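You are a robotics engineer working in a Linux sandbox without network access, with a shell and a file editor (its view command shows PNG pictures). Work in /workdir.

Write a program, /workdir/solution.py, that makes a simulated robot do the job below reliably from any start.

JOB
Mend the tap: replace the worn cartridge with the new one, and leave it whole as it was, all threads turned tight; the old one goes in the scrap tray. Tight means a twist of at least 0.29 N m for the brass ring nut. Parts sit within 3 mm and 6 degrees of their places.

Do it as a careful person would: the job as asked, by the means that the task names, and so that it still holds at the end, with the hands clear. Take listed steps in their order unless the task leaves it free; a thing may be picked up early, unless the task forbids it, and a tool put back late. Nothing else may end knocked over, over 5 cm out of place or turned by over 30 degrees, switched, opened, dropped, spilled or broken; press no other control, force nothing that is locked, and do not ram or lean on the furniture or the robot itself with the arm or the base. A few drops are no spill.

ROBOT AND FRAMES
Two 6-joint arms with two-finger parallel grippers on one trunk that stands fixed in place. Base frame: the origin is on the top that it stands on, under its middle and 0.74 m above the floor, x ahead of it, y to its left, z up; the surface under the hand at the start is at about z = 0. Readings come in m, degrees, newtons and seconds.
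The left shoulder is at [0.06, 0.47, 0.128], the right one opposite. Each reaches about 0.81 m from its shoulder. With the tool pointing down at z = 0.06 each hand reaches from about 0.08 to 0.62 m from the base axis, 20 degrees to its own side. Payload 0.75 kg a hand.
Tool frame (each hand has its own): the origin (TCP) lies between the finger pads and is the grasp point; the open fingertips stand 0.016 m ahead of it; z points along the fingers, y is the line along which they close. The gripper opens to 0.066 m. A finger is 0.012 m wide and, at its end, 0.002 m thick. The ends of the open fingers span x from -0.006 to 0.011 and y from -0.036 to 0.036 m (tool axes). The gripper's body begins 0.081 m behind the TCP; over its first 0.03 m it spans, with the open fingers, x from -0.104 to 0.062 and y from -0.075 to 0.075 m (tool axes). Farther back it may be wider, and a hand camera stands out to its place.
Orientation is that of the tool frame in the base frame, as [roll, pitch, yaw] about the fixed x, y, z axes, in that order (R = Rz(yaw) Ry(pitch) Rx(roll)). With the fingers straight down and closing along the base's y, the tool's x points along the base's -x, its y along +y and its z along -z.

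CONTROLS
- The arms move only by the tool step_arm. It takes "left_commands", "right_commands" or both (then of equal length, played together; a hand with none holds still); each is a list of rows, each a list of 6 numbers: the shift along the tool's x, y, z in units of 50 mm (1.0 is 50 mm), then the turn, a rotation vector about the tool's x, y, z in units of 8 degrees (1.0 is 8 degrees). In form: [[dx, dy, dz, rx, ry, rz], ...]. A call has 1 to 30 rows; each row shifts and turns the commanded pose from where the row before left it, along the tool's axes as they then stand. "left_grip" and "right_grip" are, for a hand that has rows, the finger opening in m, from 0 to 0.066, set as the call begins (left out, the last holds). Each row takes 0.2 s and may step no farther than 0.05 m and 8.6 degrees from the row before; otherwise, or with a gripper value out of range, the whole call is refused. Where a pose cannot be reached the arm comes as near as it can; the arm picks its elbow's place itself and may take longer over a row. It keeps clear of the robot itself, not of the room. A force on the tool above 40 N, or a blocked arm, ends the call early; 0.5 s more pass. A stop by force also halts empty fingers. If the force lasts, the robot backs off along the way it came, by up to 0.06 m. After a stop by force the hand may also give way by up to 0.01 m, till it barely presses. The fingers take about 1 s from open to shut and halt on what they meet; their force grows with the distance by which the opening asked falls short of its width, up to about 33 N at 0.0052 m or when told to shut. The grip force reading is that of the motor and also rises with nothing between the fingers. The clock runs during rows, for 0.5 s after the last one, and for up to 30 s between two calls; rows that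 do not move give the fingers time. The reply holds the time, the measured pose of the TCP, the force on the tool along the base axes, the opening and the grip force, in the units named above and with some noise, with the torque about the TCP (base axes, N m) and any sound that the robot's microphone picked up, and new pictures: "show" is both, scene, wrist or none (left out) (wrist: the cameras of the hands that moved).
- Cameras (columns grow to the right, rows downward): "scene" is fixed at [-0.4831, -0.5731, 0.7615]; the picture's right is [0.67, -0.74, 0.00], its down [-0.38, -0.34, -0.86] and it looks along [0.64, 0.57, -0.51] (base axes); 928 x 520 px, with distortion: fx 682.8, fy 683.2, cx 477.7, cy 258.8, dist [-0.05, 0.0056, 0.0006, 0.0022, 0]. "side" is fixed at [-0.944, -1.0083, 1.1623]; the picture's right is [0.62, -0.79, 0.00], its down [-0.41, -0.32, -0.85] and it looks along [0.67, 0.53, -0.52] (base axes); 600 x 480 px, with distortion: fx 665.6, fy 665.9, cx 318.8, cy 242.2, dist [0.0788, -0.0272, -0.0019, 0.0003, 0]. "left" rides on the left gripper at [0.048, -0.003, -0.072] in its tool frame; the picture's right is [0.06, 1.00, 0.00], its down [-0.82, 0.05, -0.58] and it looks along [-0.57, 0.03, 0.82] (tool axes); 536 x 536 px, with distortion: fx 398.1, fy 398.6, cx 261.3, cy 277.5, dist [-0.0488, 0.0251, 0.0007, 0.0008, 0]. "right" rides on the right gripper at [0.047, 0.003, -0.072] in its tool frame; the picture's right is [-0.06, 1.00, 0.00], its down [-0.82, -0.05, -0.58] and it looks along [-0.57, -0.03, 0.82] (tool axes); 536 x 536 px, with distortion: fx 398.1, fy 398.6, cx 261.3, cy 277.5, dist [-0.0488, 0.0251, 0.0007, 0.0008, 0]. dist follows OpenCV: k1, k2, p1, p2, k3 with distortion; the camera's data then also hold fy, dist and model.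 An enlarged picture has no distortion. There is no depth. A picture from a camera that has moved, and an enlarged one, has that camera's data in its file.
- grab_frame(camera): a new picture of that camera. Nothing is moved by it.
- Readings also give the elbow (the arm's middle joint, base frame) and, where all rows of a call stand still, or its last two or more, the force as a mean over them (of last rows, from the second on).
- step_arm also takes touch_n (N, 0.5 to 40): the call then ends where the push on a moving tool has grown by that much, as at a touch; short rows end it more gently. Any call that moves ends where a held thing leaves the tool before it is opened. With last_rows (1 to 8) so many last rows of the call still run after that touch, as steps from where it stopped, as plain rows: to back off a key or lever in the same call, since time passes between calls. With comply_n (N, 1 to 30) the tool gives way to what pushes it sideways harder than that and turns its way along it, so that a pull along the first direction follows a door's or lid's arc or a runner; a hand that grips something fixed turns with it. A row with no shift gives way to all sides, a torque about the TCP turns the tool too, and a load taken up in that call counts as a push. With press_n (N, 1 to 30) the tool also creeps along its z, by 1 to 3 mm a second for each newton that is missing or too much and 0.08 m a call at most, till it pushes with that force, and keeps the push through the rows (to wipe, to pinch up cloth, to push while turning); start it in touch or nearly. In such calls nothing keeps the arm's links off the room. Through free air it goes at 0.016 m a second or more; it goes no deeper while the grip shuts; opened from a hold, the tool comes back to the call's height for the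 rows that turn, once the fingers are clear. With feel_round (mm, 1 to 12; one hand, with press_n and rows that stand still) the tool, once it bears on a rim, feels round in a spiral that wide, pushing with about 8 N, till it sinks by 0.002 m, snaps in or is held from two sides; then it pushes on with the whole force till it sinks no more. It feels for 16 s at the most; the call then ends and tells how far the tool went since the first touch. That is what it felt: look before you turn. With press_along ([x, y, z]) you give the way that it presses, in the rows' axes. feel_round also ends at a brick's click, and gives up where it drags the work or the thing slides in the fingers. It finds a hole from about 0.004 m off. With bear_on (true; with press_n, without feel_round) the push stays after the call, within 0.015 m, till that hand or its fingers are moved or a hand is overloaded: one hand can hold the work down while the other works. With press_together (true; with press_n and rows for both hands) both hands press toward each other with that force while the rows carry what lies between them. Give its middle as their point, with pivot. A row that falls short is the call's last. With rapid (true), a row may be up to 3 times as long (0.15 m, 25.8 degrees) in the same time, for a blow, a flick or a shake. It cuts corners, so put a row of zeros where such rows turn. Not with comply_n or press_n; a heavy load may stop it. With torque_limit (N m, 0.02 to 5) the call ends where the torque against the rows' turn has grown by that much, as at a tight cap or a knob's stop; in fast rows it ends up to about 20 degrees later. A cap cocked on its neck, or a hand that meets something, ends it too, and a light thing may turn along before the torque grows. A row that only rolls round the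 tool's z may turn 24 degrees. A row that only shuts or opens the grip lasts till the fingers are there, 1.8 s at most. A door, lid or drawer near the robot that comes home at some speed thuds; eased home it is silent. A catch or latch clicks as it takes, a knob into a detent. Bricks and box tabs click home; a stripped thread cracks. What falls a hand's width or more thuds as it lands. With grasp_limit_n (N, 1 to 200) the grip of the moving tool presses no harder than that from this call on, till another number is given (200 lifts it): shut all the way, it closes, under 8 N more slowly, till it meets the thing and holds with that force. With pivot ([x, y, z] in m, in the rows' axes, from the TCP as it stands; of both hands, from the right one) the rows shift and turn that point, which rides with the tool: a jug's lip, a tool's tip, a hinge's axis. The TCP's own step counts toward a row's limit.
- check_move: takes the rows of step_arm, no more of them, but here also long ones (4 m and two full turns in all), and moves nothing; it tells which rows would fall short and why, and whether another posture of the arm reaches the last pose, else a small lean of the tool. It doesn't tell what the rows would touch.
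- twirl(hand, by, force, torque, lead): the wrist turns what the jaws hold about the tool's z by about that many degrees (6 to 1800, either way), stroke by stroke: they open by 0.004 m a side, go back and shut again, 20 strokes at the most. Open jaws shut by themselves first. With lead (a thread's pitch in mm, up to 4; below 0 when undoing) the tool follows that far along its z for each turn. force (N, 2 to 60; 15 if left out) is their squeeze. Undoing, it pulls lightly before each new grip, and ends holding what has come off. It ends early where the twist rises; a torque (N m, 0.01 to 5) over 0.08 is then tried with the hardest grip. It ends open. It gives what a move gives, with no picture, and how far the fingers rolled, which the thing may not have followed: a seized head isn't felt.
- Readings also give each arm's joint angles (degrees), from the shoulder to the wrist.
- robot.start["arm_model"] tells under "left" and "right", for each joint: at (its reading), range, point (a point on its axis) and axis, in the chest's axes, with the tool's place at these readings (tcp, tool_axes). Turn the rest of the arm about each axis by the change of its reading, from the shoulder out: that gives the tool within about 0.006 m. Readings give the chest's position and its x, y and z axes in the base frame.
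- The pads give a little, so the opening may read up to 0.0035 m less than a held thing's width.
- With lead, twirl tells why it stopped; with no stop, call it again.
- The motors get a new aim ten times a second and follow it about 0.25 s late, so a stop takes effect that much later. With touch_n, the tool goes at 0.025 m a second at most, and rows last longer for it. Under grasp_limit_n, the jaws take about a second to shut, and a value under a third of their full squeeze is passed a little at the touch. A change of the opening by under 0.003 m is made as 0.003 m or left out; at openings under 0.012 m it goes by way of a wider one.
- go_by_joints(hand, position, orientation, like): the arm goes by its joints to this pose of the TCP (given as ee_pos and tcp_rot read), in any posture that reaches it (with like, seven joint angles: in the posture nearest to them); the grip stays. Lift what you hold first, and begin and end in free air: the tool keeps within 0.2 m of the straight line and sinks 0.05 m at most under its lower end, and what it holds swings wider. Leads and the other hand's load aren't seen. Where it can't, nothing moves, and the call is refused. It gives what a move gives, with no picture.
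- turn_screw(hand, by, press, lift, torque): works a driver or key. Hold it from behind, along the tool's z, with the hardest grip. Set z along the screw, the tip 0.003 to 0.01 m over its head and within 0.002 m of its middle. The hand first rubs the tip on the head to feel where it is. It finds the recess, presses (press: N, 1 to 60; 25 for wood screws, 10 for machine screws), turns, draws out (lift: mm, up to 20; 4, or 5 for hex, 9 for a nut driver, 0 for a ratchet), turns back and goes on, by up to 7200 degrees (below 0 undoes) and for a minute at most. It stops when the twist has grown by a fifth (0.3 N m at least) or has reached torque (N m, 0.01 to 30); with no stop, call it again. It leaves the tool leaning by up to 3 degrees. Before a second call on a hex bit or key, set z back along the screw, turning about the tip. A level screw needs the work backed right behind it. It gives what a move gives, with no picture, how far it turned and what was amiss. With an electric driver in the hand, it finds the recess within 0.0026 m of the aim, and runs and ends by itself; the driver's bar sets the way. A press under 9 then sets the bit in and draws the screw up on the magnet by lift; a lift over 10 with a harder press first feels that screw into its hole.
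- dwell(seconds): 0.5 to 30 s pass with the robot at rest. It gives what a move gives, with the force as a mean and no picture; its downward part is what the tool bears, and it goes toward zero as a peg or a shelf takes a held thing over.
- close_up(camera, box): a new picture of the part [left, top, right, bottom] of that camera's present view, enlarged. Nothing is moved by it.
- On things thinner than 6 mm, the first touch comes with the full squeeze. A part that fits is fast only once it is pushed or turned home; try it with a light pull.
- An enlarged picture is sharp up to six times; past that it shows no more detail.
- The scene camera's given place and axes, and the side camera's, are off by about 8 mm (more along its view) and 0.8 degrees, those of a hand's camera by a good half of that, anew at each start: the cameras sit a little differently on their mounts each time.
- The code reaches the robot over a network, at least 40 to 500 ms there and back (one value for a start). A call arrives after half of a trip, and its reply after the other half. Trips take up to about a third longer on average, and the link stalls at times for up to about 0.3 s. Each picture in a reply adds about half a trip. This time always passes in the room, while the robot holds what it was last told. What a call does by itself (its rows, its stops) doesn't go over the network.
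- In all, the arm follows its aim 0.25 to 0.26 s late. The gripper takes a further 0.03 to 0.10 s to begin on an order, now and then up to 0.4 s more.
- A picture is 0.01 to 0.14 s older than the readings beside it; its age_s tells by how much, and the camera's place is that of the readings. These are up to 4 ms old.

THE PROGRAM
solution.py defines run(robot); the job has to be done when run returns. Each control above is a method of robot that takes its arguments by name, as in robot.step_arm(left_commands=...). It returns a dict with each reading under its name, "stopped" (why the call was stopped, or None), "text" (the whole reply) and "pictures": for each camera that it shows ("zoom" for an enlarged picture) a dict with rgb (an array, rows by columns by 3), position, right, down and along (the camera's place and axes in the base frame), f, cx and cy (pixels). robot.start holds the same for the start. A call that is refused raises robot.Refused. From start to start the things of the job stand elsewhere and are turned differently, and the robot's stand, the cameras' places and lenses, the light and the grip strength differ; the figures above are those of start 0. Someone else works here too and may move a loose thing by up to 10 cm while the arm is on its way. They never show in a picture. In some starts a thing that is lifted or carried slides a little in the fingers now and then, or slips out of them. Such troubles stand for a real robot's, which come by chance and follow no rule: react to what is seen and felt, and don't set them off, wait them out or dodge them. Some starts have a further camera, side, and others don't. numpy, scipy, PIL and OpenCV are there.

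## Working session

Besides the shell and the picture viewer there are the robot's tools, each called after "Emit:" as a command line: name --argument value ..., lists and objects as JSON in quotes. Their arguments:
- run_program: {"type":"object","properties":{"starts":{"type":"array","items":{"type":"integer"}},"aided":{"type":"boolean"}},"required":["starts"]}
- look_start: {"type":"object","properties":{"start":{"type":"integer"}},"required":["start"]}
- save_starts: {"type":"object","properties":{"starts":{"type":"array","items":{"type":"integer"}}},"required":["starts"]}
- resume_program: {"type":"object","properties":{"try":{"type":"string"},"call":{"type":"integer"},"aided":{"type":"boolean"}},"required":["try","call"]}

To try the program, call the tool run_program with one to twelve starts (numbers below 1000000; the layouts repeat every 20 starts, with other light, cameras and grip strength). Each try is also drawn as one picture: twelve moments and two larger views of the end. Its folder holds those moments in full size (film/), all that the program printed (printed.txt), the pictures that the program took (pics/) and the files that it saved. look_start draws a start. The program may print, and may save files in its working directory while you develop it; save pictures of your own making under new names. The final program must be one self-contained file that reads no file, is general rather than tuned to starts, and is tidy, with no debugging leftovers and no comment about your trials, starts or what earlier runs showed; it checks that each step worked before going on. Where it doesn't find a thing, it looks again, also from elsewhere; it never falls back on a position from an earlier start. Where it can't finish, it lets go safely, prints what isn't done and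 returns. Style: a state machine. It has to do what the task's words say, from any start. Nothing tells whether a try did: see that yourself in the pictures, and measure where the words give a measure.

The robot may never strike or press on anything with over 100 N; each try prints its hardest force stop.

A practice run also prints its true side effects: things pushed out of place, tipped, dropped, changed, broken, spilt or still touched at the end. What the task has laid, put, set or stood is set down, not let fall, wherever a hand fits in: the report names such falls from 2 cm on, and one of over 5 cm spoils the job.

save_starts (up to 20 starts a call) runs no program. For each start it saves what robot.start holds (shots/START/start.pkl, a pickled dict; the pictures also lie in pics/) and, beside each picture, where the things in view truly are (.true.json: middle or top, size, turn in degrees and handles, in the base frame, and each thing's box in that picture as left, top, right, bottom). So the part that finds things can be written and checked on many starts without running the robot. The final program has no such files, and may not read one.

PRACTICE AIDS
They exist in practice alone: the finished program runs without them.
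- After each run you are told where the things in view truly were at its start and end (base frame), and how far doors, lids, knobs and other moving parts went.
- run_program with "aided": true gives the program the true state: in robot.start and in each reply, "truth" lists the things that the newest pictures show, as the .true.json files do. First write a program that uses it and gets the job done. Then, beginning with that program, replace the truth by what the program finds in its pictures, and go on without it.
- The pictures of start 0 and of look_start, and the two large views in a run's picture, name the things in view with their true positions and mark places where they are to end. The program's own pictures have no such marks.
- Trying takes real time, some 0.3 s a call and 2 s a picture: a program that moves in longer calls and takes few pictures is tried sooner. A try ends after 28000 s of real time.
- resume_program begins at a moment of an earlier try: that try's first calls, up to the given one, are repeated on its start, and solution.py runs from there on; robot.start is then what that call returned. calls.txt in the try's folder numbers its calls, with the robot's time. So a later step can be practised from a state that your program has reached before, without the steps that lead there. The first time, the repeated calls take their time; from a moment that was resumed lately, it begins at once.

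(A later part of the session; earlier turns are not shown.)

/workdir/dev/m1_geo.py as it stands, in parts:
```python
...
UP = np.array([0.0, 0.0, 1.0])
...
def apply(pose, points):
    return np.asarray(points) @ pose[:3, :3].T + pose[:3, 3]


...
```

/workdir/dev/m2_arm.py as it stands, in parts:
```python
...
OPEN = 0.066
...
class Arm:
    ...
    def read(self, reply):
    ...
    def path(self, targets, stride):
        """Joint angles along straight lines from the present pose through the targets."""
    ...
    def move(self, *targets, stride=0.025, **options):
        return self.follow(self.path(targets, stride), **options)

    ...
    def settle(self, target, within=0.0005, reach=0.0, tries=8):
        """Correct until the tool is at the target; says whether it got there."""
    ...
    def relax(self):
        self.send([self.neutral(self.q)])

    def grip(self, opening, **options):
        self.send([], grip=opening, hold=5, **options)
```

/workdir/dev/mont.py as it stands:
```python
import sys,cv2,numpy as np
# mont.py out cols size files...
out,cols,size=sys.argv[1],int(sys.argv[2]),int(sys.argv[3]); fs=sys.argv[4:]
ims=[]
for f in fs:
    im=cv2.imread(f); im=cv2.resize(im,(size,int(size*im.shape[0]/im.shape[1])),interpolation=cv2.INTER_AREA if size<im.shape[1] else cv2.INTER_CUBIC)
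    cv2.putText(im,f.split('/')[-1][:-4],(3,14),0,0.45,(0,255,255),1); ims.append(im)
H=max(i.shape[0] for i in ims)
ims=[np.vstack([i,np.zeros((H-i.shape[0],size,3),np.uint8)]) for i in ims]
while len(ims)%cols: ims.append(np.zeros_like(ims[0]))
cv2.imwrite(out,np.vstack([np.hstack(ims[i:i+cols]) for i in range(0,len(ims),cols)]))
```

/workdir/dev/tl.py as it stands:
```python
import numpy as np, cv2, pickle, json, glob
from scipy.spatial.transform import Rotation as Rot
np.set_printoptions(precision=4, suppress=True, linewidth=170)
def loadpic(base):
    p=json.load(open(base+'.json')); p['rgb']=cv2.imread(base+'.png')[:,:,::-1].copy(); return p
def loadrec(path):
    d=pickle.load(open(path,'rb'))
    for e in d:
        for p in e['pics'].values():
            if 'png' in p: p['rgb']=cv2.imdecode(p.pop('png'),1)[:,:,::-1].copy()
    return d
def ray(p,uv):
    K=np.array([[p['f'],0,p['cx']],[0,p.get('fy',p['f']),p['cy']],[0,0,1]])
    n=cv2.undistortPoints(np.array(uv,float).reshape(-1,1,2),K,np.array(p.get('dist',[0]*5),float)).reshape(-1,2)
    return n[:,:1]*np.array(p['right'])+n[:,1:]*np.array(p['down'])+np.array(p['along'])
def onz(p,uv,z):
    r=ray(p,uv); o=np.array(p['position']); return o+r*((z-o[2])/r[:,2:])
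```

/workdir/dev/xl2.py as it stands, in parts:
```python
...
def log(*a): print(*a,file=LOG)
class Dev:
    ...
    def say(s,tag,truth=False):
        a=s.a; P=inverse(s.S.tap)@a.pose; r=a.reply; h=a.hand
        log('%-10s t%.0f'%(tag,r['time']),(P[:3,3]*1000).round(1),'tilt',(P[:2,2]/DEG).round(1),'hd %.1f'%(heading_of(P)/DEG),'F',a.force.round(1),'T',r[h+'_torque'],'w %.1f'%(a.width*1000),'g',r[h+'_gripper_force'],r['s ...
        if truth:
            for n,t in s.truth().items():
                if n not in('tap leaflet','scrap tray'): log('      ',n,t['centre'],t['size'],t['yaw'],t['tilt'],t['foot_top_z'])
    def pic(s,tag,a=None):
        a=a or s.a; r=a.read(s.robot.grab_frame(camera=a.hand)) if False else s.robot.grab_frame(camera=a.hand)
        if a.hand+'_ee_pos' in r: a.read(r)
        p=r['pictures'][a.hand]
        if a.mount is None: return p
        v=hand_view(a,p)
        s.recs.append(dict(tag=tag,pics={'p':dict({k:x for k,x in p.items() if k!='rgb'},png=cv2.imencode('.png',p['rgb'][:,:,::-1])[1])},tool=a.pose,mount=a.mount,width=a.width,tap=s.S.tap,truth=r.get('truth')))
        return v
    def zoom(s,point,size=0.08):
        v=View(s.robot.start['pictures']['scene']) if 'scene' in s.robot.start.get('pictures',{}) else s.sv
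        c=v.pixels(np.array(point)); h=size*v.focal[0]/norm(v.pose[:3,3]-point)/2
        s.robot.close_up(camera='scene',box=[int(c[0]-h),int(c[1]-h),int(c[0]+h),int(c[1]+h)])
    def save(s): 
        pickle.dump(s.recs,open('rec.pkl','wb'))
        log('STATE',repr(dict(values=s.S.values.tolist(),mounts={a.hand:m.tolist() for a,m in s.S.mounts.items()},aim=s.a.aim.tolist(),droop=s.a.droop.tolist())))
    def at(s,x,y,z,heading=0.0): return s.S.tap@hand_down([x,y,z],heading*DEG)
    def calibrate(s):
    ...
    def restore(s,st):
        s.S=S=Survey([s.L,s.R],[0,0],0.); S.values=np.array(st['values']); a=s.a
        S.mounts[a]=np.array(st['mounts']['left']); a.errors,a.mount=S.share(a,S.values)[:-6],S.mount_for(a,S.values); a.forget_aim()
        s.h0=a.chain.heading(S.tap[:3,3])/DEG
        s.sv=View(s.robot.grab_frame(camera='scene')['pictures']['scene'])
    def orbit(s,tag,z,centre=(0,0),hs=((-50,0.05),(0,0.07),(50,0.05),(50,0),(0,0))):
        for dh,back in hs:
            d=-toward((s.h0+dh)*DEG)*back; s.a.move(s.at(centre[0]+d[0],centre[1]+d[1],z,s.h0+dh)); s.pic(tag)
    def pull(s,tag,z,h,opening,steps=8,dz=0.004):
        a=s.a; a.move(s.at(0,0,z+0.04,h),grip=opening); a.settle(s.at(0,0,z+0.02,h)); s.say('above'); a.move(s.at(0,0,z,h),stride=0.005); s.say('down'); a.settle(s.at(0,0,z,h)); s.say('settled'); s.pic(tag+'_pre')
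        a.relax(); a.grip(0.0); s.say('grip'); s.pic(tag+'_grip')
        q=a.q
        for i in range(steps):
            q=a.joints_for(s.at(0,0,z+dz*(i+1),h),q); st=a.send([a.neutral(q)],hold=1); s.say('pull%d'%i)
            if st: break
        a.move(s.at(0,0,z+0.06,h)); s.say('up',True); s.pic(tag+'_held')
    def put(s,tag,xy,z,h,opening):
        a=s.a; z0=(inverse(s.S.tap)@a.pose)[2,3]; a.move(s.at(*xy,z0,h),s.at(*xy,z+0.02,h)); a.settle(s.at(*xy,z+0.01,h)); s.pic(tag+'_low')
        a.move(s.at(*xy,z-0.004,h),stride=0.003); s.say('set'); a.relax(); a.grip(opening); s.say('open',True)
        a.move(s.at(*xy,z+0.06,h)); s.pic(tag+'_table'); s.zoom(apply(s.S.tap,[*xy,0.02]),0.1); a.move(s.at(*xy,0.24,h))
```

```bash
cd /workdir/runs/007_start0; sed -n 14,33p log.txt | cut -c1-190; python3 - <<'E'
import sys; sys.path.insert(0,'/workdir/dev')
from tl import *
d=loadrec('rec.pkl')
print([(e['tag'], None if e['truth'] is None else len(e['truth'])) for e in d])
E
ls /workdir/runs/007_start0/film; cat /workdir/runs/007_start0/printed.txt | wc
```

```text
down       t28 [  0.   -0.3 185.5] tilt [ 0.1 -0.2] hd -56.8 F [ 0.4 -1.2  2.8] T [0.14, 0.14, -0.01] w 40.0 g 0.0  
settled    t28 [  0.   -0.3 185.5] tilt [ 0.1 -0.2] hd -56.8 F [ 0.4 -1.2  2.8] T [0.14, 0.14, -0.01] w 40.0 g 0.0  
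grip       t31 [ -0.3   0.5 185.6] tilt [-0.1  0.1] hd -56.8 F [-2.   3.1 -0.5] T [-0.16, -0.11, 0.03] w 20.3 g 32.9  
pull0      t32 [ -0.5   0.8 188.1] tilt [-0.2  0.4] hd -56.7 F [-1.4  1.9 -3.3] T [-0.18, -0.06, -0.02] w 20.3 g 32.7  ['heard: pop']
pull1      t34 [ -0.3   0.9 191.3] tilt [-0.2  0.4] hd -56.8 F [-0.9  1.6 -2.4] T [-0.17, -0.07, 0.01] w 20.3 g 32.8  
pull2      t34 [ -0.1   0.9 195.3] tilt [-0.3  0.5] hd -56.8 F [-1.   1.5 -2.7] T [-0.2, -0.09, 0.01] w 20.3 g 32.8  
pull3      t36 [ -0.2   0.7 198.3] tilt [-0.3  0.5] hd -56.8 F [-0.4  1.1 -3.8] T [-0.15, -0.08, 0.04] w 20.3 g 32.9  
pull4      t37 [ -0.4   1.  201.2] tilt [-0.3  0.6] hd -56.8 F [ 0.   0.6 -4.1] T [-0.15, -0.11, -0.03] w 20.3 g 32.8  
pull5      t38 [ -0.5   0.7 203.9] tilt [-0.4  0.6] hd -56.7 F [ 0.3 -0.5 -3.4] T [-0.12, -0.17, -0.05] w 20.3 g 32.9  
pull6      t39 [ -0.3   0.6 207.7] tilt [-0.4  0.6] hd -56.6 F [ 0.9  0.1 -4.1] T [-0.15, -0.12, 0.01] w 20.3 g 33.2  
pull7      t40 [ -0.2   0.3 212.6] tilt [-0.3  0.5] hd -56.6 F [-0.3  0.1 -3.2] T [-0.13, -0.13, -0.03] w 20.3 g 32.6  
up         t41 [  0.    0.2 244.2] tilt [-0.2  0.2] hd -56.8 F [ 1.1 -1.1 -3.1] T [-0.06, -0.08, 0.02] w 20.3 g 33.4  
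       new cartridge [0.138, 0.089, 0.038] [0.035, 0.035, 0.075] 42.0 0 [0.0, 0.075]
       chrome dome [0.27, 0.15, 0.12] [0.055, 0.055, 0.039] -90.0 0 [0.1, 0.139]
       tap lever [0.233, 0.15, 0.157] [0.048, 0.121, 0.034] -90.0 0 [0.14, 0.174]
       red index button [0.27, 0.15, 0.227] [0.022, 0.022, 0.016] -90.0 0 [0.219, 0.235]
set        t49 [-53.6 116.7  44.7] tilt [ 2.2 -3. ] hd -57.3 F [-0.8  1.4 -0.8] T [-0.18, -0.07, 0.02] w 20.3 g 32.7 stopped in row 8 (left hand): the force on the tool passed its limit at 4
open       t52 [-54.1 117.4  44.8] tilt [ 2.1 -2.8] hd -57.4 F [-0.1  0.4 -0.8] T [-0.01, 0.06, -0.01] w 40.3 g 0.0  ['stops so far: 2, the hardest at 46 N']
above      t75 [  0.4  -0.  183.4] tilt [ 0.2 -0. ] hd -0.1 F [-1.1  1.4 -0.1] T [0.13, 0.02, 0.01] w 66.0 g 0.1  ['stops so far: 2, the hardest at 46 N']
down       t77 [ -0.7  -0.1 162.9] tilt [-0.1 -0.1] hd 0.1 F [0.5 0.1 2.7] T [0.1, 0.03, 0.01] w 66.0 g 0.1  ['stops so far: 2, the hardest at 46 N']
[('cal', 7), ('cal', 7), ('cal', 7), ('cal', 7), ('cal', 7), ('cal', 7), ('cal', 7), ('button_pre', 7), ('button_grip', 7), ('button_held', 7), ('button_low', 7), ('button_table', 0), ('s_lever', 0), ('s_lever', 0), ('s_lever', 0), ('s_lever', 0), ('s_lever', 0), ('lever_pre', 0), ('lever_grip', 0), ('lever_held', 0), ('lever_low', 0), ('lever_table', 0), ('s_dome', 0), ('s_dome', 0), ('s_dome', 0), ('s_dome', 0), ('s_dome', 0), ('dome_pre', 0), ('dome_grip', 0), ('dome_held', 0), ('dome_low', 0), ('dome_table', 0), ('s_ring', 0), ('s_ring', 0), ('s_ring', 0), ('s_ring', 0), ('s_ring', 0)]
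00_0s.png
01_19s.png
02_33s.png
03_47s.png
04_58s.png
05_78s.png
06_89s.png
07_106s.png
08_121s.png
09_143s.png
10_155s.png
11_172s.png
      0       0       0
```

```bash
cd /workdir/dev; cat > e6.py <<'E'
def run(robot):
    d=Dev(robot); d.calibrate(); d.say('cal',True)
    d.pull('button',0.1855,d.h0,0.04,steps=3); d.put('button',(-0.065,0.135),0.0255,0,0.04)
    d.a.grip(OPEN)
    d.pull('lever',0.163,0,OPEN,steps=3); d.put('lever',(0.0,0.23),0.023,0,OPEN)
    d.pull('dome',0.132,d.h0,OPEN,steps=3); d.put('dome',(0.0,0.135),0.032,0,OPEN)
    d.orbit('s_ring',0.21); d.zoom(apply(d.S.tap,UP*0.13)); d.say('end',True)
    d.save()
E
sed -i "s/if not l.startswith(('left','right','chest','time'))/if not l.startswith(('left','right','chest','time','stops so'))/" xl2.py
./mk.sh m1_geo.py m2_arm.py m3_cam.py m4_fit.py m5_cal.py m6_tap.py xl2.py e6.py
```

```text
(no output)
```

Emit:
run_program --starts '[0]' --aided true

```text
start 0: the program ran to its end; ended at 135 s after 114 calls; force stops 0; side effects: none; picture: runs/008_start0/film.png
truly, at the start (base frame, m): new cartridge middle [0.138, 0.089, 0.038], turned 42.0 degrees; chrome dome middle [0.27, 0.15, 0.12], turned -90.0 degrees; tap lever middle [0.233, 0.15, 0.157], turned -90.0 degrees; red index button middle [0.27, 0.15, 0.168], turned -90.0 degrees; scrap tray top [0.293, -0.181, 0.004], turned -101.0 degrees; tap leaflet middle [0.479, 0.342, 0.133], turned -95.0 degrees; scrap tray middle [0.293, -0.181, 0.015], turned -101.0 degrees
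truly, at the end (base frame, m): new cartridge middle [0.138, 0.089, 0.038], turned 42.0 degrees; white limit ring middle [0.27, 0.15, 0.127], turned -90.0 degrees; brass ring nut middle [0.27, 0.15, 0.113], turned -90.0 degrees; chrome dome middle [0.27, 0.283, 0.02], turned -33.0 degrees; tap lever middle [0.232, 0.377, 0.017], turned -90.0 degrees; red index button middle [0.205, 0.285, 0.008], turned -34.0 degrees; worn cartridge middle [0.27, 0.15, 0.119], turned -90.0 degrees; scrap tray top [0.293, -0.181, 0.004], turned -101.0 degrees; tap leaflet middle [0.479, 0.342, 0.133], turned -95.0 degrees; scrap tray middle [0.293, -0.181, 0.015], turned -101.0 degrees
```

```bash
cd /workdir/runs/008_start0; grep -A9 "^end" log.txt | cut -c1-150; grep -E "^(set|open)" log.txt | cut -c1-150; grep STATE log.txt | sed 's/^STATE /STATE=/' > /workdir/dev/st8.py; ls pics | grep png | tail -12 | tr '\n' ' '; cat > /tmp/v.py <<'E'
import sys; sys.path.insert(0,'/workdir/dev')
import pickle, cv2
p=pickle.load(open('/workdir/shots/0/start.pkl','rb'))
E
ls /workdir/runs; ls /workdir/runs/00[1-6]*/pics/*zoom.png | head -20
```

```text
end        t134 [ -0.3  -0.7 211.2] tilt [-0.1 -0.1] hd -56.8 F [-3.2  4.6 -3.2] T [-0.15, -0.17, -0.01] w 66.0 g 0.1  
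       new cartridge [0.138, 0.089, 0.038] [0.035, 0.035, 0.075] 42.0 0 [0.0, 0.075]
       white limit ring [0.27, 0.15, 0.127] [0.042, 0.042, 0.009] -90.0 0 [0.123, 0.132]
       brass ring nut [0.27, 0.15, 0.113] [0.049, 0.049, 0.02] -90.0 0 [0.103, 0.123]
       chrome dome [0.27, 0.283, 0.02] [0.055, 0.055, 0.039] -33.0 0 [0.0, 0.039]
       tap lever [0.232, 0.377, 0.017] [0.048, 0.121, 0.034] -90.0 0 [0.0, 0.034]
       red index button [0.205, 0.285, 0.008] [0.022, 0.022, 0.016] -34.0 0 [0.0, 0.016]
       worn cartridge [0.27, 0.15, 0.119] [0.035, 0.035, 0.075] -90.0 0 [0.082, 0.157]
STATE {'values': [-0.0034940921902081776, 0.028278284811465645, -0.02032504546822648, 0.07457403984333986, -0.03311893775798991, -0.1503778694300219, 
settled    t28 [ -0.2  -0.3 185.1] tilt [-0.1 -0.1] hd -56.7 F [ 0.  -1.   2.7] T [0.15, 0.16, -0.02] w 40.0 g 0.1  
set        t49 [-64.9 135.5  24.5] tilt [-0.1  0.1] hd -0.2 F [-3.5  3.  22.2] T [0.16, 0.24, 0.06] w 20.3 g 32.5  
open       t51 [-64.3 135.   24.3] tilt [ 0.2 -0.1] hd -0.1 F [-0.  -0.4  1.2] T [0.14, 0.1, 0.06] w 40.3 g 0.1  
settled    t64 [  0.1   0.3 163.6] tilt [0.  0.2] hd -0.1 F [-0.2 -0.6  3.2] T [0.15, 0.15, -0.01] w 66.0 g 0.1  
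set        t83 [  0.4 230.3  22.4] tilt [-0.   0.2] hd 0.3 F [-6.1  2.7 20.7] T [0.09, 0.2, 0.1] w 47.3 g 32.1  
open       t85 [  1.1 229.8  22.1] tilt [0.2 0.1] hd 0.2 F [-0.8  0.4  1.8] T [0.02, 0.1, 0.01] w 66.0 g 0.0  
settled    t99 [  0.1   0.  132.3] tilt [0. 0.] hd -56.9 F [ 1.8 -1.6  0.3] T [-0.07, -0.12, 0.0] w 66.0 g 0.1  
set        t114 [  0.5 134.6  31.7] tilt [0.1 0.1] hd 0.3 F [-3.7  2.4 19.4] T [0.23, 0.24, 0.03] w 53.0 g 33.1  
open       t117 [  0.8 134.4  31.6] tilt [ 0.4 -0.1] hd 0.2 F [-0.3  0.2  1.3] T [0.16, 0.1, -0.01] w 66.0 g 0.1  
106_left.png 109_left.png 114_scene.png 116_left.png 117_zoom.png 121_left.png 123_left.png 125_left.png 127_left.png 130_left.png 131_zoom.png 132_scene.png 002_start0
003_start0
004_start0
004_start16
004_start2
005_start0
005_start1
005_start9
006_start0
007_start0
008_start0
/workdir/runs/002_start0/pics/001_zoom.png
/workdir/runs/002_start0/pics/002_zoom.png
/workdir/runs/002_start0/pics/003_zoom.png
/workdir/runs/002_start0/pics/004_zoom.png
/workdir/runs/002_start0/pics/005_zoom.png
/workdir/runs/002_start0/pics/006_zoom.png
/workdir/runs/002_start0/pics/007_zoom.png
/workdir/runs/002_start0/pics/008_zoom.png
```

```bash
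cd /workdir/runs/002_start0; python3 ../../dev/mont.py /tmp/a.png 2 928 pics/00[1-4]_zoom.png
```

```text
(no output)
```

View /tmp/a.png

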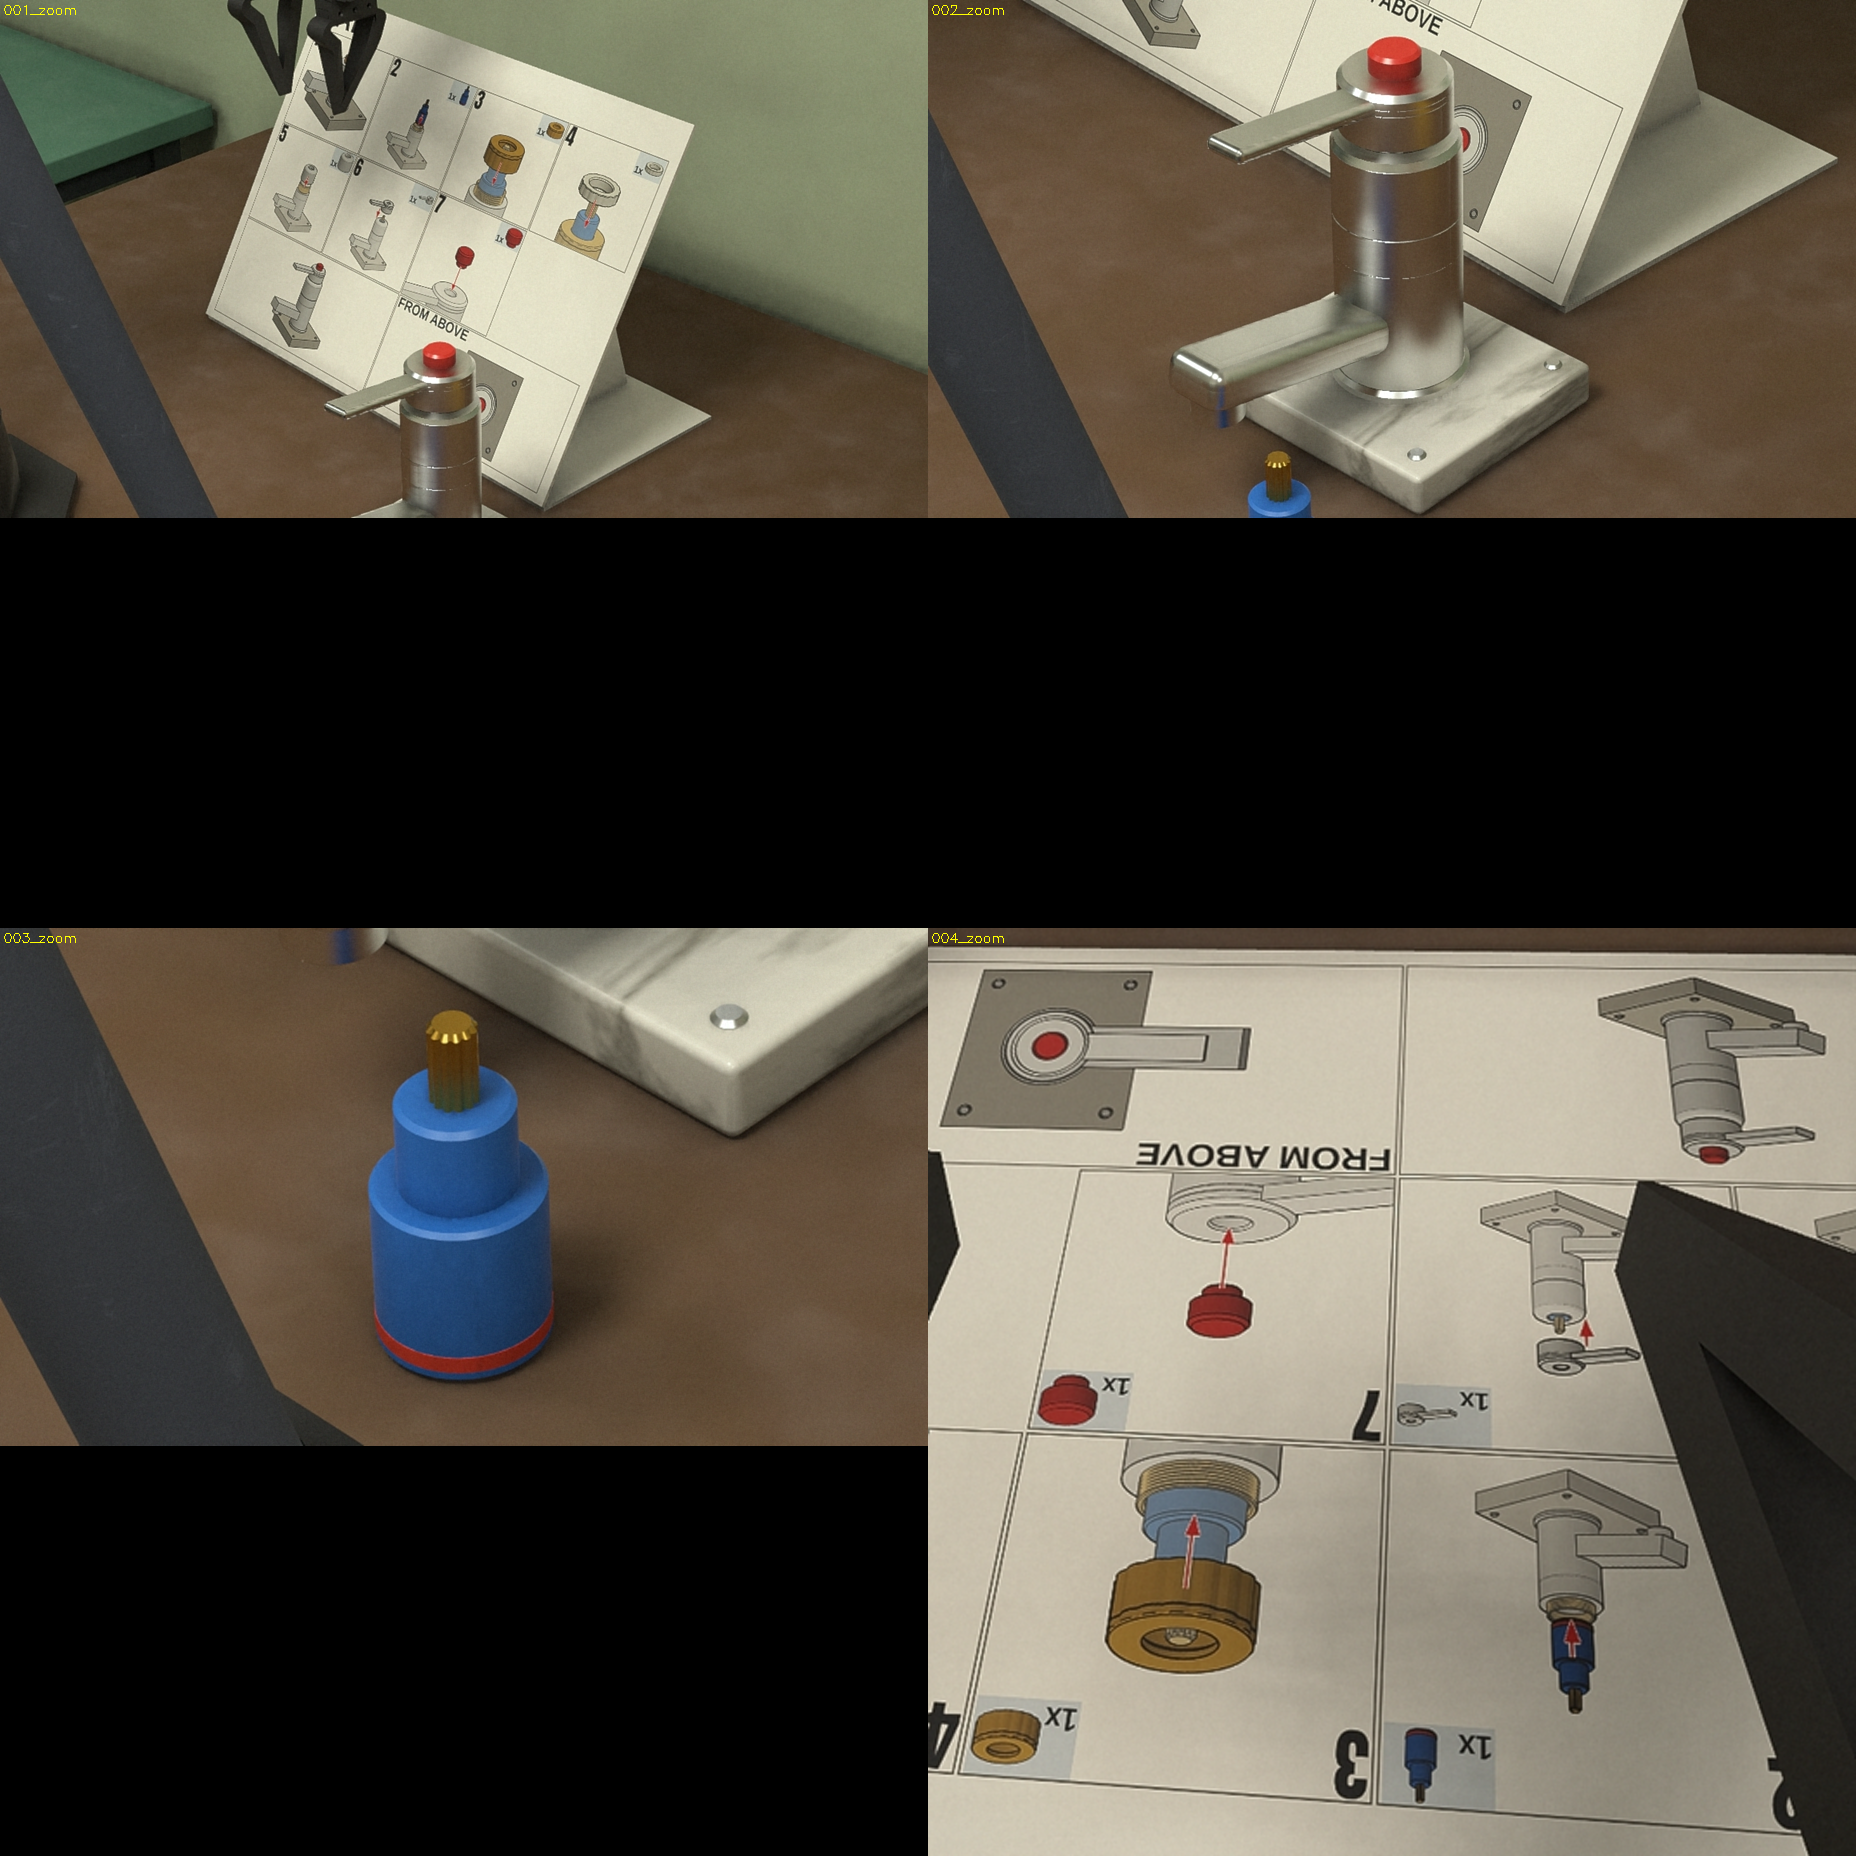

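```bash
cd /workdir/dev; cat > e7.py <<'E'
def run(robot):
    d=Dev(robot); d.restore(STATE); a=d.a
    d.pull('ring',0.1405,d.h0,OPEN,steps=4); d.put('ring',(-0.12,0.135),0.0175,0,OPEN)
    d.orbit('s_nut',0.20); d.zoom(apply(d.S.tap,UP*0.12))
    z=0.122; h=d.h0
    a.move(d.at(0,0,z+0.04,h)); a.settle(d.at(0,0,z+0.02,h)); a.move(d.at(0,0,z,h),stride=0.005); a.settle(d.at(0,0,z,h)); d.say('settled'); d.pic('nut_pre')
    a.relax()
    for i in range(8):
        r=a.read(robot.twirl(hand='left',by=-180,force=60,lead=-1.5)); d.say('twirl',True); log(r['text'] if i==0 else ''); log(r['left_joint angles'])
        d.pic('nut_tw')
        if a.width<0.05: break
    d.save()
E
./mk.sh m1_geo.py m2_arm.py m3_cam.py m4_fit.py m5_cal.py m6_tap.py xl2.py st8.py e7.py
```

```text
(no output)
```

Emit:
resume_program --try "008_start0" --call 114 --aided true

```text
start 0: the program ran to its end; ended at 398 s after 80 calls; force stops 0; side effects: none; picture: runs/009_start0/film.png
truly, at the start (base frame, m): new cartridge middle [0.138, 0.089, 0.038], turned 42.0 degrees; chrome dome middle [0.27, 0.15, 0.12], turned -90.0 degrees; tap lever middle [0.233, 0.15, 0.157], turned -90.0 degrees; red index button middle [0.27, 0.15, 0.168], turned -90.0 degrees; scrap tray top [0.293, -0.181, 0.004], turned -101.0 degrees; tap leaflet middle [0.479, 0.342, 0.133], turned -95.0 degrees; scrap tray middle [0.293, -0.181, 0.015], turned -101.0 degrees
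truly, at the end (base frame, m): new cartridge middle [0.138, 0.089, 0.038], turned 42.0 degrees; brass ring nut middle [0.27, 0.15, 0.117], turned -100.0 degrees; chrome dome middle [0.27, 0.283, 0.02], turned -33.0 degrees; tap lever middle [0.232, 0.377, 0.017], turned -90.0 degrees; red index button middle [0.205, 0.285, 0.008], turned -34.0 degrees; worn cartridge middle [0.27, 0.15, 0.12], turned -90.0 degrees; scrap tray top [0.293, -0.181, 0.004], turned -101.0 degrees; tap leaflet middle [0.479, 0.342, 0.133], turned -95.0 degrees; scrap tray middle [0.293, -0.181, 0.015], turned -101.0 degrees
```

```bash
cd /workdir/runs/009_start0; grep -v -E "new cart|chrome|lever|button|STATE|^$" log.txt | cut -c1-420 | head -90
```

```text
above      t143 [  0.2  -0.1 159.6] tilt [0.  0.2] hd -57.0 F [-3.2  3.9 -1.6] T [-0.15, -0.1, 0.02] w 66.0 g 0.0  
down       t145 [  0.2  -0.1 142. ] tilt [ 0.2 -0.1] hd -57.2 F [ 0.7 -0.1  1.9] T [0.17, 0.17, 0.02] w 66.0 g 0.1  
settled    t150 [  0.1  -0.2 141. ] tilt [ 0.1 -0.2] hd -57.2 F [ 0.7 -1.1  1.8] T [0.21, 0.05, 0.0] w 66.0 g 0.0  
grip       t153 [  0.1  -0.3 140.8] tilt [ 0.2 -0.2] hd -56.9 F [ 1.8 -2.5  0.7] T [0.07, 0.08, 0.02] w 40.8 g 32.8  
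pull0      t154 [ -0.1   0.2 141.2] tilt [ 0.2 -0.1] hd -57.0 F [ 0.6  0.5 -4. ] T [-0.18, -0.09, 0.0] w 40.8 g 32.8  
pull1      t156 [  0.    0.1 144.3] tilt [0.  0.1] hd -56.9 F [ 0.6 -1.5 -3.5] T [-0.16, -0.14, -0.06] w 40.8 g 32.9  
pull2      t157 [ -0.    0.1 147.5] tilt [-0.1  0.2] hd -57.0 F [ 1.3 -1.2 -3.5] T [-0.15, -0.16, 0.0] w 40.8 g 33.1  
pull3      t158 [  0.1   0.1 150.7] tilt [-0.2  0.3] hd -57.0 F [ 1.6 -2.1 -3.6] T [-0.17, -0.17, -0.01] w 40.8 g 32.7  
up         t159 [  0.2  -0.5 201.2] tilt [ 0.1 -0.1] hd -57.0 F [ 1.1 -0.5 -2.3] T [-0.14, -0.12, -0.04] w 40.8 g 32.6  
       white limit ring [0.27, 0.149, 0.188] [0.042, 0.042, 0.009] -90.0 0 [0.183, 0.193]
       brass ring nut [0.27, 0.15, 0.113] [0.049, 0.049, 0.02] -90.0 0 [0.103, 0.123]
       worn cartridge [0.27, 0.15, 0.119] [0.035, 0.035, 0.075] -90.0 0 [0.082, 0.157]
set        t168 [-119.1  133.    18. ] tilt [ 0.2 -0.4] hd 0.2 F [-4.   4.2 23.7] T [0.29, 0.14, 0.05] w 40.8 g 32.6  
open       t171 [-118.5  133.3   17.9] tilt [ 0.  -0.5] hd 0.1 F [-0.4 -0.1  0.5] T [0.1, 0.02, -0.04] w 65.8 g 0.1  
       white limit ring [0.152, 0.284, 0.005] [0.042, 0.042, 0.009] -33.0 0 [0.0, 0.009]
       brass ring nut [0.27, 0.15, 0.113] [0.049, 0.049, 0.02] -90.0 0 [0.103, 0.123]
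       worn cartridge [0.27, 0.15, 0.119] [0.035, 0.035, 0.075] -90.0 0 [0.082, 0.157]
settled    t196 [  0.2   0.4 122.1] tilt [ 0.1 -0. ] hd -57.2 F [ 0.1 -1.3 -2.3] T [-0.13, -0.14, -0.01] w 65.8 g 0.1  
twirl      t222 [ -0.    0.2 120.2] tilt [ 0.5 -0.3] hd -58.0 F [ 0.4 -0.6  0.2] T [-0.04, 0.04, 0.02] w 66.0 g 0.1  ['fingers rolled: -180.0', 'strokes: 3']
       brass ring nut [0.27, 0.15, 0.114] [0.049, 0.049, 0.02] 89.0 0 [0.104, 0.124]
       worn cartridge [0.27, 0.15, 0.119] [0.035, 0.035, 0.075] -90.0 0 [0.082, 0.157]
time: 221.9
left_ee_pos: [0.278, 0.1558, 0.1212]
left_tcp_rot: [175.5, -1.2, 127.9]
left_ft_force: [0.7, -1.0, -0.4]
left_mean force: [0.4, -0.63, 0.18]
left_torque: [-0.04, 0.04, 0.02]
left_width: 0.066
left_gripper_force: 0.1
left_joint angles: [57.5, 8.5, 0.0, 100.0, -4.6, 73.1, 6.7]
left_elbow: [0.1159, 0.3829, 0.416]
right_ee_pos: [0.2979, -0.4202, 0.3047]
right_tcp_rot: [-179.8, 1.1, -159.9]
right_ft_force: [-0.7, 0.4, 0.7]
right_mean force: [0.05, -0.07, 0.08]
right_torque: [0.0, 0.01, 0.01]
right_width: 0.066
right_gripper_force: 0.1
right_joint angles: [11.8, -20.9, 0.0, 96.4, 0.0, 103.4, -8.3]
right_elbow: [0.01, -0.4802, 0.43]
chest position: [0.0, 0.0001, 0.128]
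chest axes: [[1.0, 0.0, 0.0], [0.0, 1.0, 0.0], [0.0, 0.0, 1.0]]
fingers rolled: -180.0
strokes: 3
[57.5, 8.5, 0.0, 100.0, -4.6, 73.1, 6.7]
twirl      t247 [ -0.1   0.4 120.2] tilt [ 0.6 -0.3] hd -59.7 F [ 0.2 -0.7  0.3] T [0.0, 0.05, 0.02] w 66.0 g 0.1  ['fingers rolled: -180.0', 'strokes: 3']
       brass ring nut [0.27, 0.15, 0.114] [0.049, 0.049, 0.02] -93.0 0 [0.104, 0.124]
       worn cartridge [0.27, 0.15, 0.119] [0.035, 0.035, 0.075] -90.0 0 [0.082, 0.157]
[57.6, 8.5, 0.0, 100.1, -4.6, 73.1, 5.1]
twirl      t272 [ -0.1   0.3 120.3] tilt [ 0.7 -0.2] hd -60.8 F [ 0.4 -0.6  0.4] T [-0.01, 0.02, 0.0] w 66.0 g 0.1  ['fingers rolled: -180.0', 'strokes: 3']
       brass ring nut [0.27, 0.15, 0.115] [0.049, 0.049, 0.02] 86.0 0 [0.105, 0.125]
       worn cartridge [0.27, 0.15, 0.119] [0.035, 0.035, 0.075] -90.0 0 [0.082, 0.157]
[57.6, 8.5, 0.0, 100.0, -4.8, 73.2, 4.1]
twirl      t297 [ -0.1   0.2 120.3] tilt [ 0.7 -0.3] hd -62.1 F [ 0.5 -0.5  0.2] T [-0.07, 0.04, 0.03] w 66.0 g 0.0  ['fingers rolled: -180.0', 'strokes: 3']
       brass ring nut [0.27, 0.15, 0.116] [0.049, 0.049, 0.02] -95.0 0 [0.106, 0.126]
       worn cartridge [0.27, 0.15, 0.119] [0.035, 0.035, 0.075] -90.0 0 [0.082, 0.157]
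[57.6, 8.5, 0.0, 100.0, -4.8, 73.1, 2.7]
twirl      t322 [ -0.1   0.4 120.4] tilt [ 0.8 -0.3] hd -63.6 F [ 0.4 -0.3  0.2] T [-0.04, 0.02, 0.02] w 66.0 g 0.0  ['fingers rolled: -180.0', 'strokes: 3']
       brass ring nut [0.27, 0.15, 0.116] [0.049, 0.049, 0.02] 83.0 0 [0.106, 0.126]
       worn cartridge [0.27, 0.15, 0.119] [0.035, 0.035, 0.075] -90.0 0 [0.082, 0.157]
[57.6, 8.5, 0.0, 100.1, -4.8, 73.1, 1.3]
twirl      t347 [ -0.3   0.7 120.1] tilt [ 0.7 -0.1] hd -65.4 F [ 0.6 -0.8  0.2] T [-0.02, 0.03, 0.02] w 66.0 g 0.1  ['fingers rolled: -180.0', 'strokes: 3']
       brass ring nut [0.27, 0.15, 0.117] [0.049, 0.049, 0.02] -99.0 0 [0.107, 0.127]
       worn cartridge [0.27, 0.15, 0.119] [0.035, 0.035, 0.075] -90.0 0 [0.082, 0.157]
[57.7, 8.4, 0.0, 100.1, -4.9, 73.1, -0.5]
twirl      t373 [  0.1   0.4 123.5] tilt [ 0.6 -0.1] hd -65.7 F [ 0.8 -1.3  1.5] T [0.12, 0.12, 0.04] w 66.0 g 0.1  ['fingers rolled: -180.0', 'strokes: 3']
       brass ring nut [0.27, 0.15, 0.117] [0.049, 0.049, 0.02] 81.0 0 [0.107, 0.127]
       worn cartridge [0.27, 0.15, 0.12] [0.035, 0.035, 0.075] -90.0 0 [0.082, 0.157]
[57.6, 8.4, 0.0, 99.5, -4.8, 73.8, -0.9]
twirl      t398 [ -0.7   0.2 123.7] tilt [ 0.3 -0.2] hd -66.1 F [-0.6  0.8 -0. ] T [0.06, 0.02, 0.02] w 66.0 g 0.0  ['fingers rolled: -180.0', 'strokes: 3']
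       brass ring nut [0.27, 0.15, 0.117] [0.049, 0.049, 0.02] -100.0 0 [0.107, 0.127]
       worn cartridge [0.27, 0.15, 0.12] [0.035, 0.035, 0.075] -90.0 0 [0.082, 0.157]
[57.6, 8.4, 0.0, 99.5, -4.4, 74.0, -1.5]
```

```bash
cd /workdir/runs/009_start0; head -2 calls.txt; grep -n twirl calls.txt | head -2; tail -2 calls.txt; python3 - <<'E'
import pickle,numpy as np
p=pickle.load(open('/workdir/shots/0/start.pkl','rb'))
print(p['arm_model']['left']['range'])
E
cd /workdir/dev; cat > e8.py <<'E'
def run(robot):
    d=Dev(robot); d.restore(STATE); a=d.a
    d.pull('nut',0.126,d.h0,OPEN,steps=5); d.put('nut',(-0.185,0.135),0.019,0,OPEN)
    d.orbit('s_old',0.20); d.zoom(apply(d.S.tap,UP*0.12))
    d.pull('old',0.134,d.h0,OPEN,steps=12); 
    a.move(d.at(0,0,0.24,d.h0)); d.zoom(apply(d.S.tap,UP*0.2));d.zoom(apply(d.S.tap,UP*0.1))
    d.put('old',(-0.20,0.04),0.052,0,OPEN)
    d.orbit('s_empty',0.18)
    d.save()
E
./mk.sh m1_geo.py m2_arm.py m3_cam.py m4_fit.py m5_cal.py m6_tap.py xl2.py st8.py e8.py
```

```text
1 1.4 s step_arm
2 4.1 s step_arm
171:171 221.9 s twirl
174:174 246.8 s twirl
193 398.0 s grab_frame
194 398.3 s grab_frame
[[-175.0, 175.0], [-104.0, 70.0], [0.0, 0.0], [2.0, 178.0], [-175.0, 175.0], [-105.0, 126.0], [-175.0, 175.0]]
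```

Emit:
resume_program --try "009_start0" --call 194 --aided true

```text
start 0: the program ran to its end; ended at 501 s after 91 calls; force stops 0; side effects: none; picture: runs/010_start0/film.png
truly, at the start (base frame, m): new cartridge middle [0.138, 0.089, 0.038], turned 42.0 degrees; chrome dome middle [0.27, 0.15, 0.12], turned -90.0 degrees; tap lever middle [0.233, 0.15, 0.157], turned -90.0 degrees; red index button middle [0.27, 0.15, 0.168], turned -90.0 degrees; scrap tray top [0.293, -0.181, 0.004], turned -101.0 degrees; tap leaflet middle [0.479, 0.342, 0.133], turned -95.0 degrees; scrap tray middle [0.293, -0.181, 0.015], turned -101.0 degrees
truly, at the end (base frame, m): new cartridge middle [0.138, 0.089, 0.038], turned 42.0 degrees; white limit ring middle [0.152, 0.284, 0.005], turned -33.0 degrees; brass ring nut middle [0.087, 0.285, 0.01], turned -43.0 degrees; chrome dome middle [0.27, 0.283, 0.02], turned -33.0 degrees; tap lever middle [0.232, 0.377, 0.017], turned -90.0 degrees; red index button middle [0.205, 0.285, 0.008], turned -34.0 degrees; worn cartridge middle [0.076, 0.189, 0.038], turned -34.0 degrees; scrap tray top [0.293, -0.181, 0.004], turned -101.0 degrees; tap leaflet middle [0.479, 0.342, 0.133], turned -95.0 degrees; scrap tray middle [0.293, -0.181, 0.015], turned -101.0 degrees
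```

```bash
cd /workdir/runs/010_start0; grep -v -E "new cart|chrome|lever|button|STATE|^$" log.txt | cut -c1-220 | head -70; ls pics | grep png | tr '\n' ' '
```

```text
above      t401 [  0.2   0.2 146.2] tilt [-0.   0.1] hd -57.3 F [0.4 0.3 2.1] T [0.15, 0.14, 0.02] w 66.0 g 0.1  
down       t403 [  0.3   0.3 125.5] tilt [0.  0.2] hd -56.9 F [-0.3 -0.1  2.4] T [0.12, 0.11, -0.01] w 66.0 g 0.0  
settled    t403 [  0.3   0.3 125.5] tilt [0.  0.2] hd -56.9 F [-0.3 -0.1  2.4] T [0.12, 0.11, -0.01] w 66.0 g 0.0  
grip       t406 [  0.5   0.1 125.1] tilt [-0.   0.1] hd -57.3 F [ 0.6 -2.   0.3] T [0.13, 0.13, 0.02] w 48.1 g 32.7  
pull0      t408 [  0.1   0.1 125.8] tilt [-0.1  0.2] hd -57.4 F [-0.7  0.1 -2.7] T [-0.17, -0.13, -0.04] w 48.1 g 32.7  
pull1      t409 [ -0.1   0.6 128.1] tilt [-0.3  0.4] hd -57.4 F [ 0.6 -0.7 -4.4] T [-0.11, -0.17, 0.01] w 48.1 g 33.4  
pull2      t410 [ -0.3   0.5 131. ] tilt [-0.4  0.5] hd -57.5 F [ 1.7 -2.  -4.9] T [-0.14, -0.15, -0.04] w 48.1 g 33.0  
pull3      t411 [ -0.    0.1 134.1] tilt [-0.5  0.6] hd -57.5 F [ 0.2  0.4 -4.3] T [-0.16, -0.13, -0.01] w 48.1 g 32.7  
pull4      t412 [ -0.2   0.7 138.3] tilt [-0.4  0.5] hd -57.5 F [ 0.8 -1.4 -5. ] T [-0.12, -0.15, -0.02] w 48.1 g 32.8  
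up         t413 [  0.5  -0.2 184.5] tilt [-0.1 -0.1] hd -57.7 F [-0.3 -1.  -4.2] T [-0.17, -0.09, -0.03] w 48.1 g 32.9  
       white limit ring [0.152, 0.284, 0.005] [0.042, 0.042, 0.009] -33.0 0 [0.0, 0.009]
       brass ring nut [0.27, 0.15, 0.177] [0.049, 0.049, 0.02] -101.0 0 [0.167, 0.187]
       worn cartridge [0.27, 0.15, 0.12] [0.035, 0.035, 0.075] -90.0 0 [0.082, 0.157]
set        t422 [-185.1  133.8   17.1] tilt [ 0.2 -0.3] hd -0.1 F [-0.4  5.5 20.3] T [0.29, 0.1, 0.05] w 48.1 g 32.9  
open       t425 [-185.8  133.1   17.1] tilt [ 0.2 -0.5] hd -0.4 F [ 0.  -0.8  0. ] T [0.06, -0.03, -0.04] w 66.0 g 0.1  
       white limit ring [0.152, 0.284, 0.005] [0.042, 0.042, 0.009] -33.0 0 [0.0, 0.009]
       brass ring nut [0.087, 0.285, 0.01] [0.049, 0.049, 0.02] -43.0 0 [0.0, 0.02]
       worn cartridge [0.27, 0.15, 0.12] [0.035, 0.035, 0.075] -90.0 0 [0.082, 0.157]
above      t445 [ -0.3  -0.2 154. ] tilt [ 0.  -0.1] hd -57.2 F [-0.6 -0.3  2. ] T [0.17, 0.17, -0.01] w 66.0 g 0.1  
down       t447 [ -0.3  -0.4 133.6] tilt [0. 0.] hd -57.1 F [-0.6  0.   1. ] T [0.0, 0.01, 0.0] w 66.0 g 0.1  
settled    t447 [ -0.3  -0.4 133.6] tilt [0. 0.] hd -57.1 F [-0.6  0.   1. ] T [0.0, 0.01, 0.0] w 66.0 g 0.1  
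grip       t450 [ -0.5   0.7 132.5] tilt [-0.2  0.5] hd -57.2 F [ 0.2 -0.  -0.1] T [0.11, -0.06, 0.01] w 33.3 g 33.1  
pull0      t452 [ -0.6   1.  132.8] tilt [-0.3  0.5] hd -57.3 F [-0.5  0.4 -6.5] T [-0.16, -0.19, -0.05] w 33.3 g 33.0  
pull1      t453 [ -0.9   1.9 134.1] tilt [-0.6  0.8] hd -57.4 F [ 0.4 -0.7 -9. ] T [-0.15, -0.2, -0.04] w 33.3 g 32.7  
pull2      t454 [ -1.7   1.1 137.9] tilt [-0.8  0.9] hd -57.4 F [ -2.1   1.  -10.7] T [-0.2, -0.16, -0.01] w 22.6 g 32.8  
pull3      t455 [ -1.9   1.7 139.9] tilt [-0.9  1.2] hd -57.5 F [  0.7   0.6 -13.3] T [-0.19, -0.11, 0.0] w 22.6 g 33.3  
pull4      t456 [ -1.7   2.1 143.3] tilt [-1.1  1.4] hd -57.4 F [ -1.    0.8 -12.7] T [-0.16, -0.14, -0.02] w 22.6 g 33.2  
pull5      t457 [ -1.5   2.  145.9] tilt [-1.2  1.5] hd -57.5 F [ -1.1  -0.6 -13.1] T [-0.13, -0.18, 0.0] w 22.6 g 32.9  
pull6      t458 [ -1.7   2.1 149.1] tilt [-1.2  1.7] hd -57.7 F [ -0.1   0.9 -13.7] T [-0.12, -0.15, -0.02] w 22.6 g 33.4  
pull7      t459 [ -1.6   2.  152.1] tilt [-1.3  1.8] hd -57.6 F [ -0.1  -0.4 -12.4] T [-0.07, -0.18, 0.0] w 22.6 g 32.9  
pull8      t460 [ -1.4   1.8 156.7] tilt [-1.3  1.8] hd -57.7 F [  1.3  -1.9 -10.4] T [-0.11, -0.13, 0.04] w 22.6 g 33.2  
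pull9      t462 [ -0.1   0.2 167.8] tilt [-0.7  0.9] hd -57.6 F [-0.1 -0.1 -4.4] T [-0.11, -0.1, -0.02] w 22.6 g 33.0  
pull10     t463 [ -0.2  -0.1 172. ] tilt [-0.7  0.9] hd -57.5 F [ 0.   0.2 -4.2] T [-0.18, -0.11, -0.01] w 22.6 g 32.6  
pull11     t464 [ -0.    0.  175.5] tilt [-0.8  0.9] hd -57.5 F [ 0.6 -0.2 -3.4] T [-0.15, -0.11, -0.02] w 22.6 g 32.5  
up         t465 [  0.6   1.  193.5] tilt [-0.1  0.5] hd -57.1 F [ 0.4 -0.3 -3.2] T [-0.18, -0.07, -0.05] w 22.6 g 32.9  
       white limit ring [0.152, 0.284, 0.005] [0.042, 0.042, 0.009] -33.0 0 [0.0, 0.009]
       brass ring nut [0.087, 0.285, 0.01] [0.049, 0.049, 0.02] -43.0 0 [0.0, 0.02]
       worn cartridge [0.271, 0.15, 0.178] [0.035, 0.035, 0.075] -90.0 3 [0.139, 0.216]
set        t481 [-197.8   37.    53.6] tilt [ 0.5 -1. ] hd 0.1 F [ 0.1  3.  23.8] T [0.45, 0.0, 0.01] w 22.6 g 33.0  
open       t484 [-198.    36.8   53.4] tilt [ 0.5 -0.9] hd 0.2 F [0.2 1.3 2.4] T [0.13, -0.04, -0.03] w 66.0 g 0.0  
       white limit ring [0.152, 0.284, 0.005] [0.042, 0.042, 0.009] -33.0 0 [0.0, 0.009]
       brass ring nut [0.087, 0.285, 0.01] [0.049, 0.049, 0.02] -43.0 0 [0.0, 0.02]
       worn cartridge [0.076, 0.189, 0.038] [0.035, 0.035, 0.075] -34.0 0 [0.0, 0.075]
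232_left.png 233_scene.png 237_left.png 240_left.png 247_scene.png 248_left.png 252_left.png 256_scene.png 258_left.png 259_zoom.png 262_left.png 264_left.png 266_left.png 268_left.png 270_left.png 271_zoom.png 275_left.png 279_left.png 293_scene.png 294_left.png 296_zoom.png 297_zoom.png 306_left.png 310_scene.png 312_left.png 313_zoom.png 316_left.png 318_left.png 320_left.png 322_left.png 324_left.png 
```

```bash
cd /workdir/runs/010_start0; python3 ../../dev/mont.py /tmp/a.png 4 480 pics/{240,248,258,270,279,294,322,324}_left.png pics/{271,296,297,313}_zoom.png
```

```text
(no output)
```

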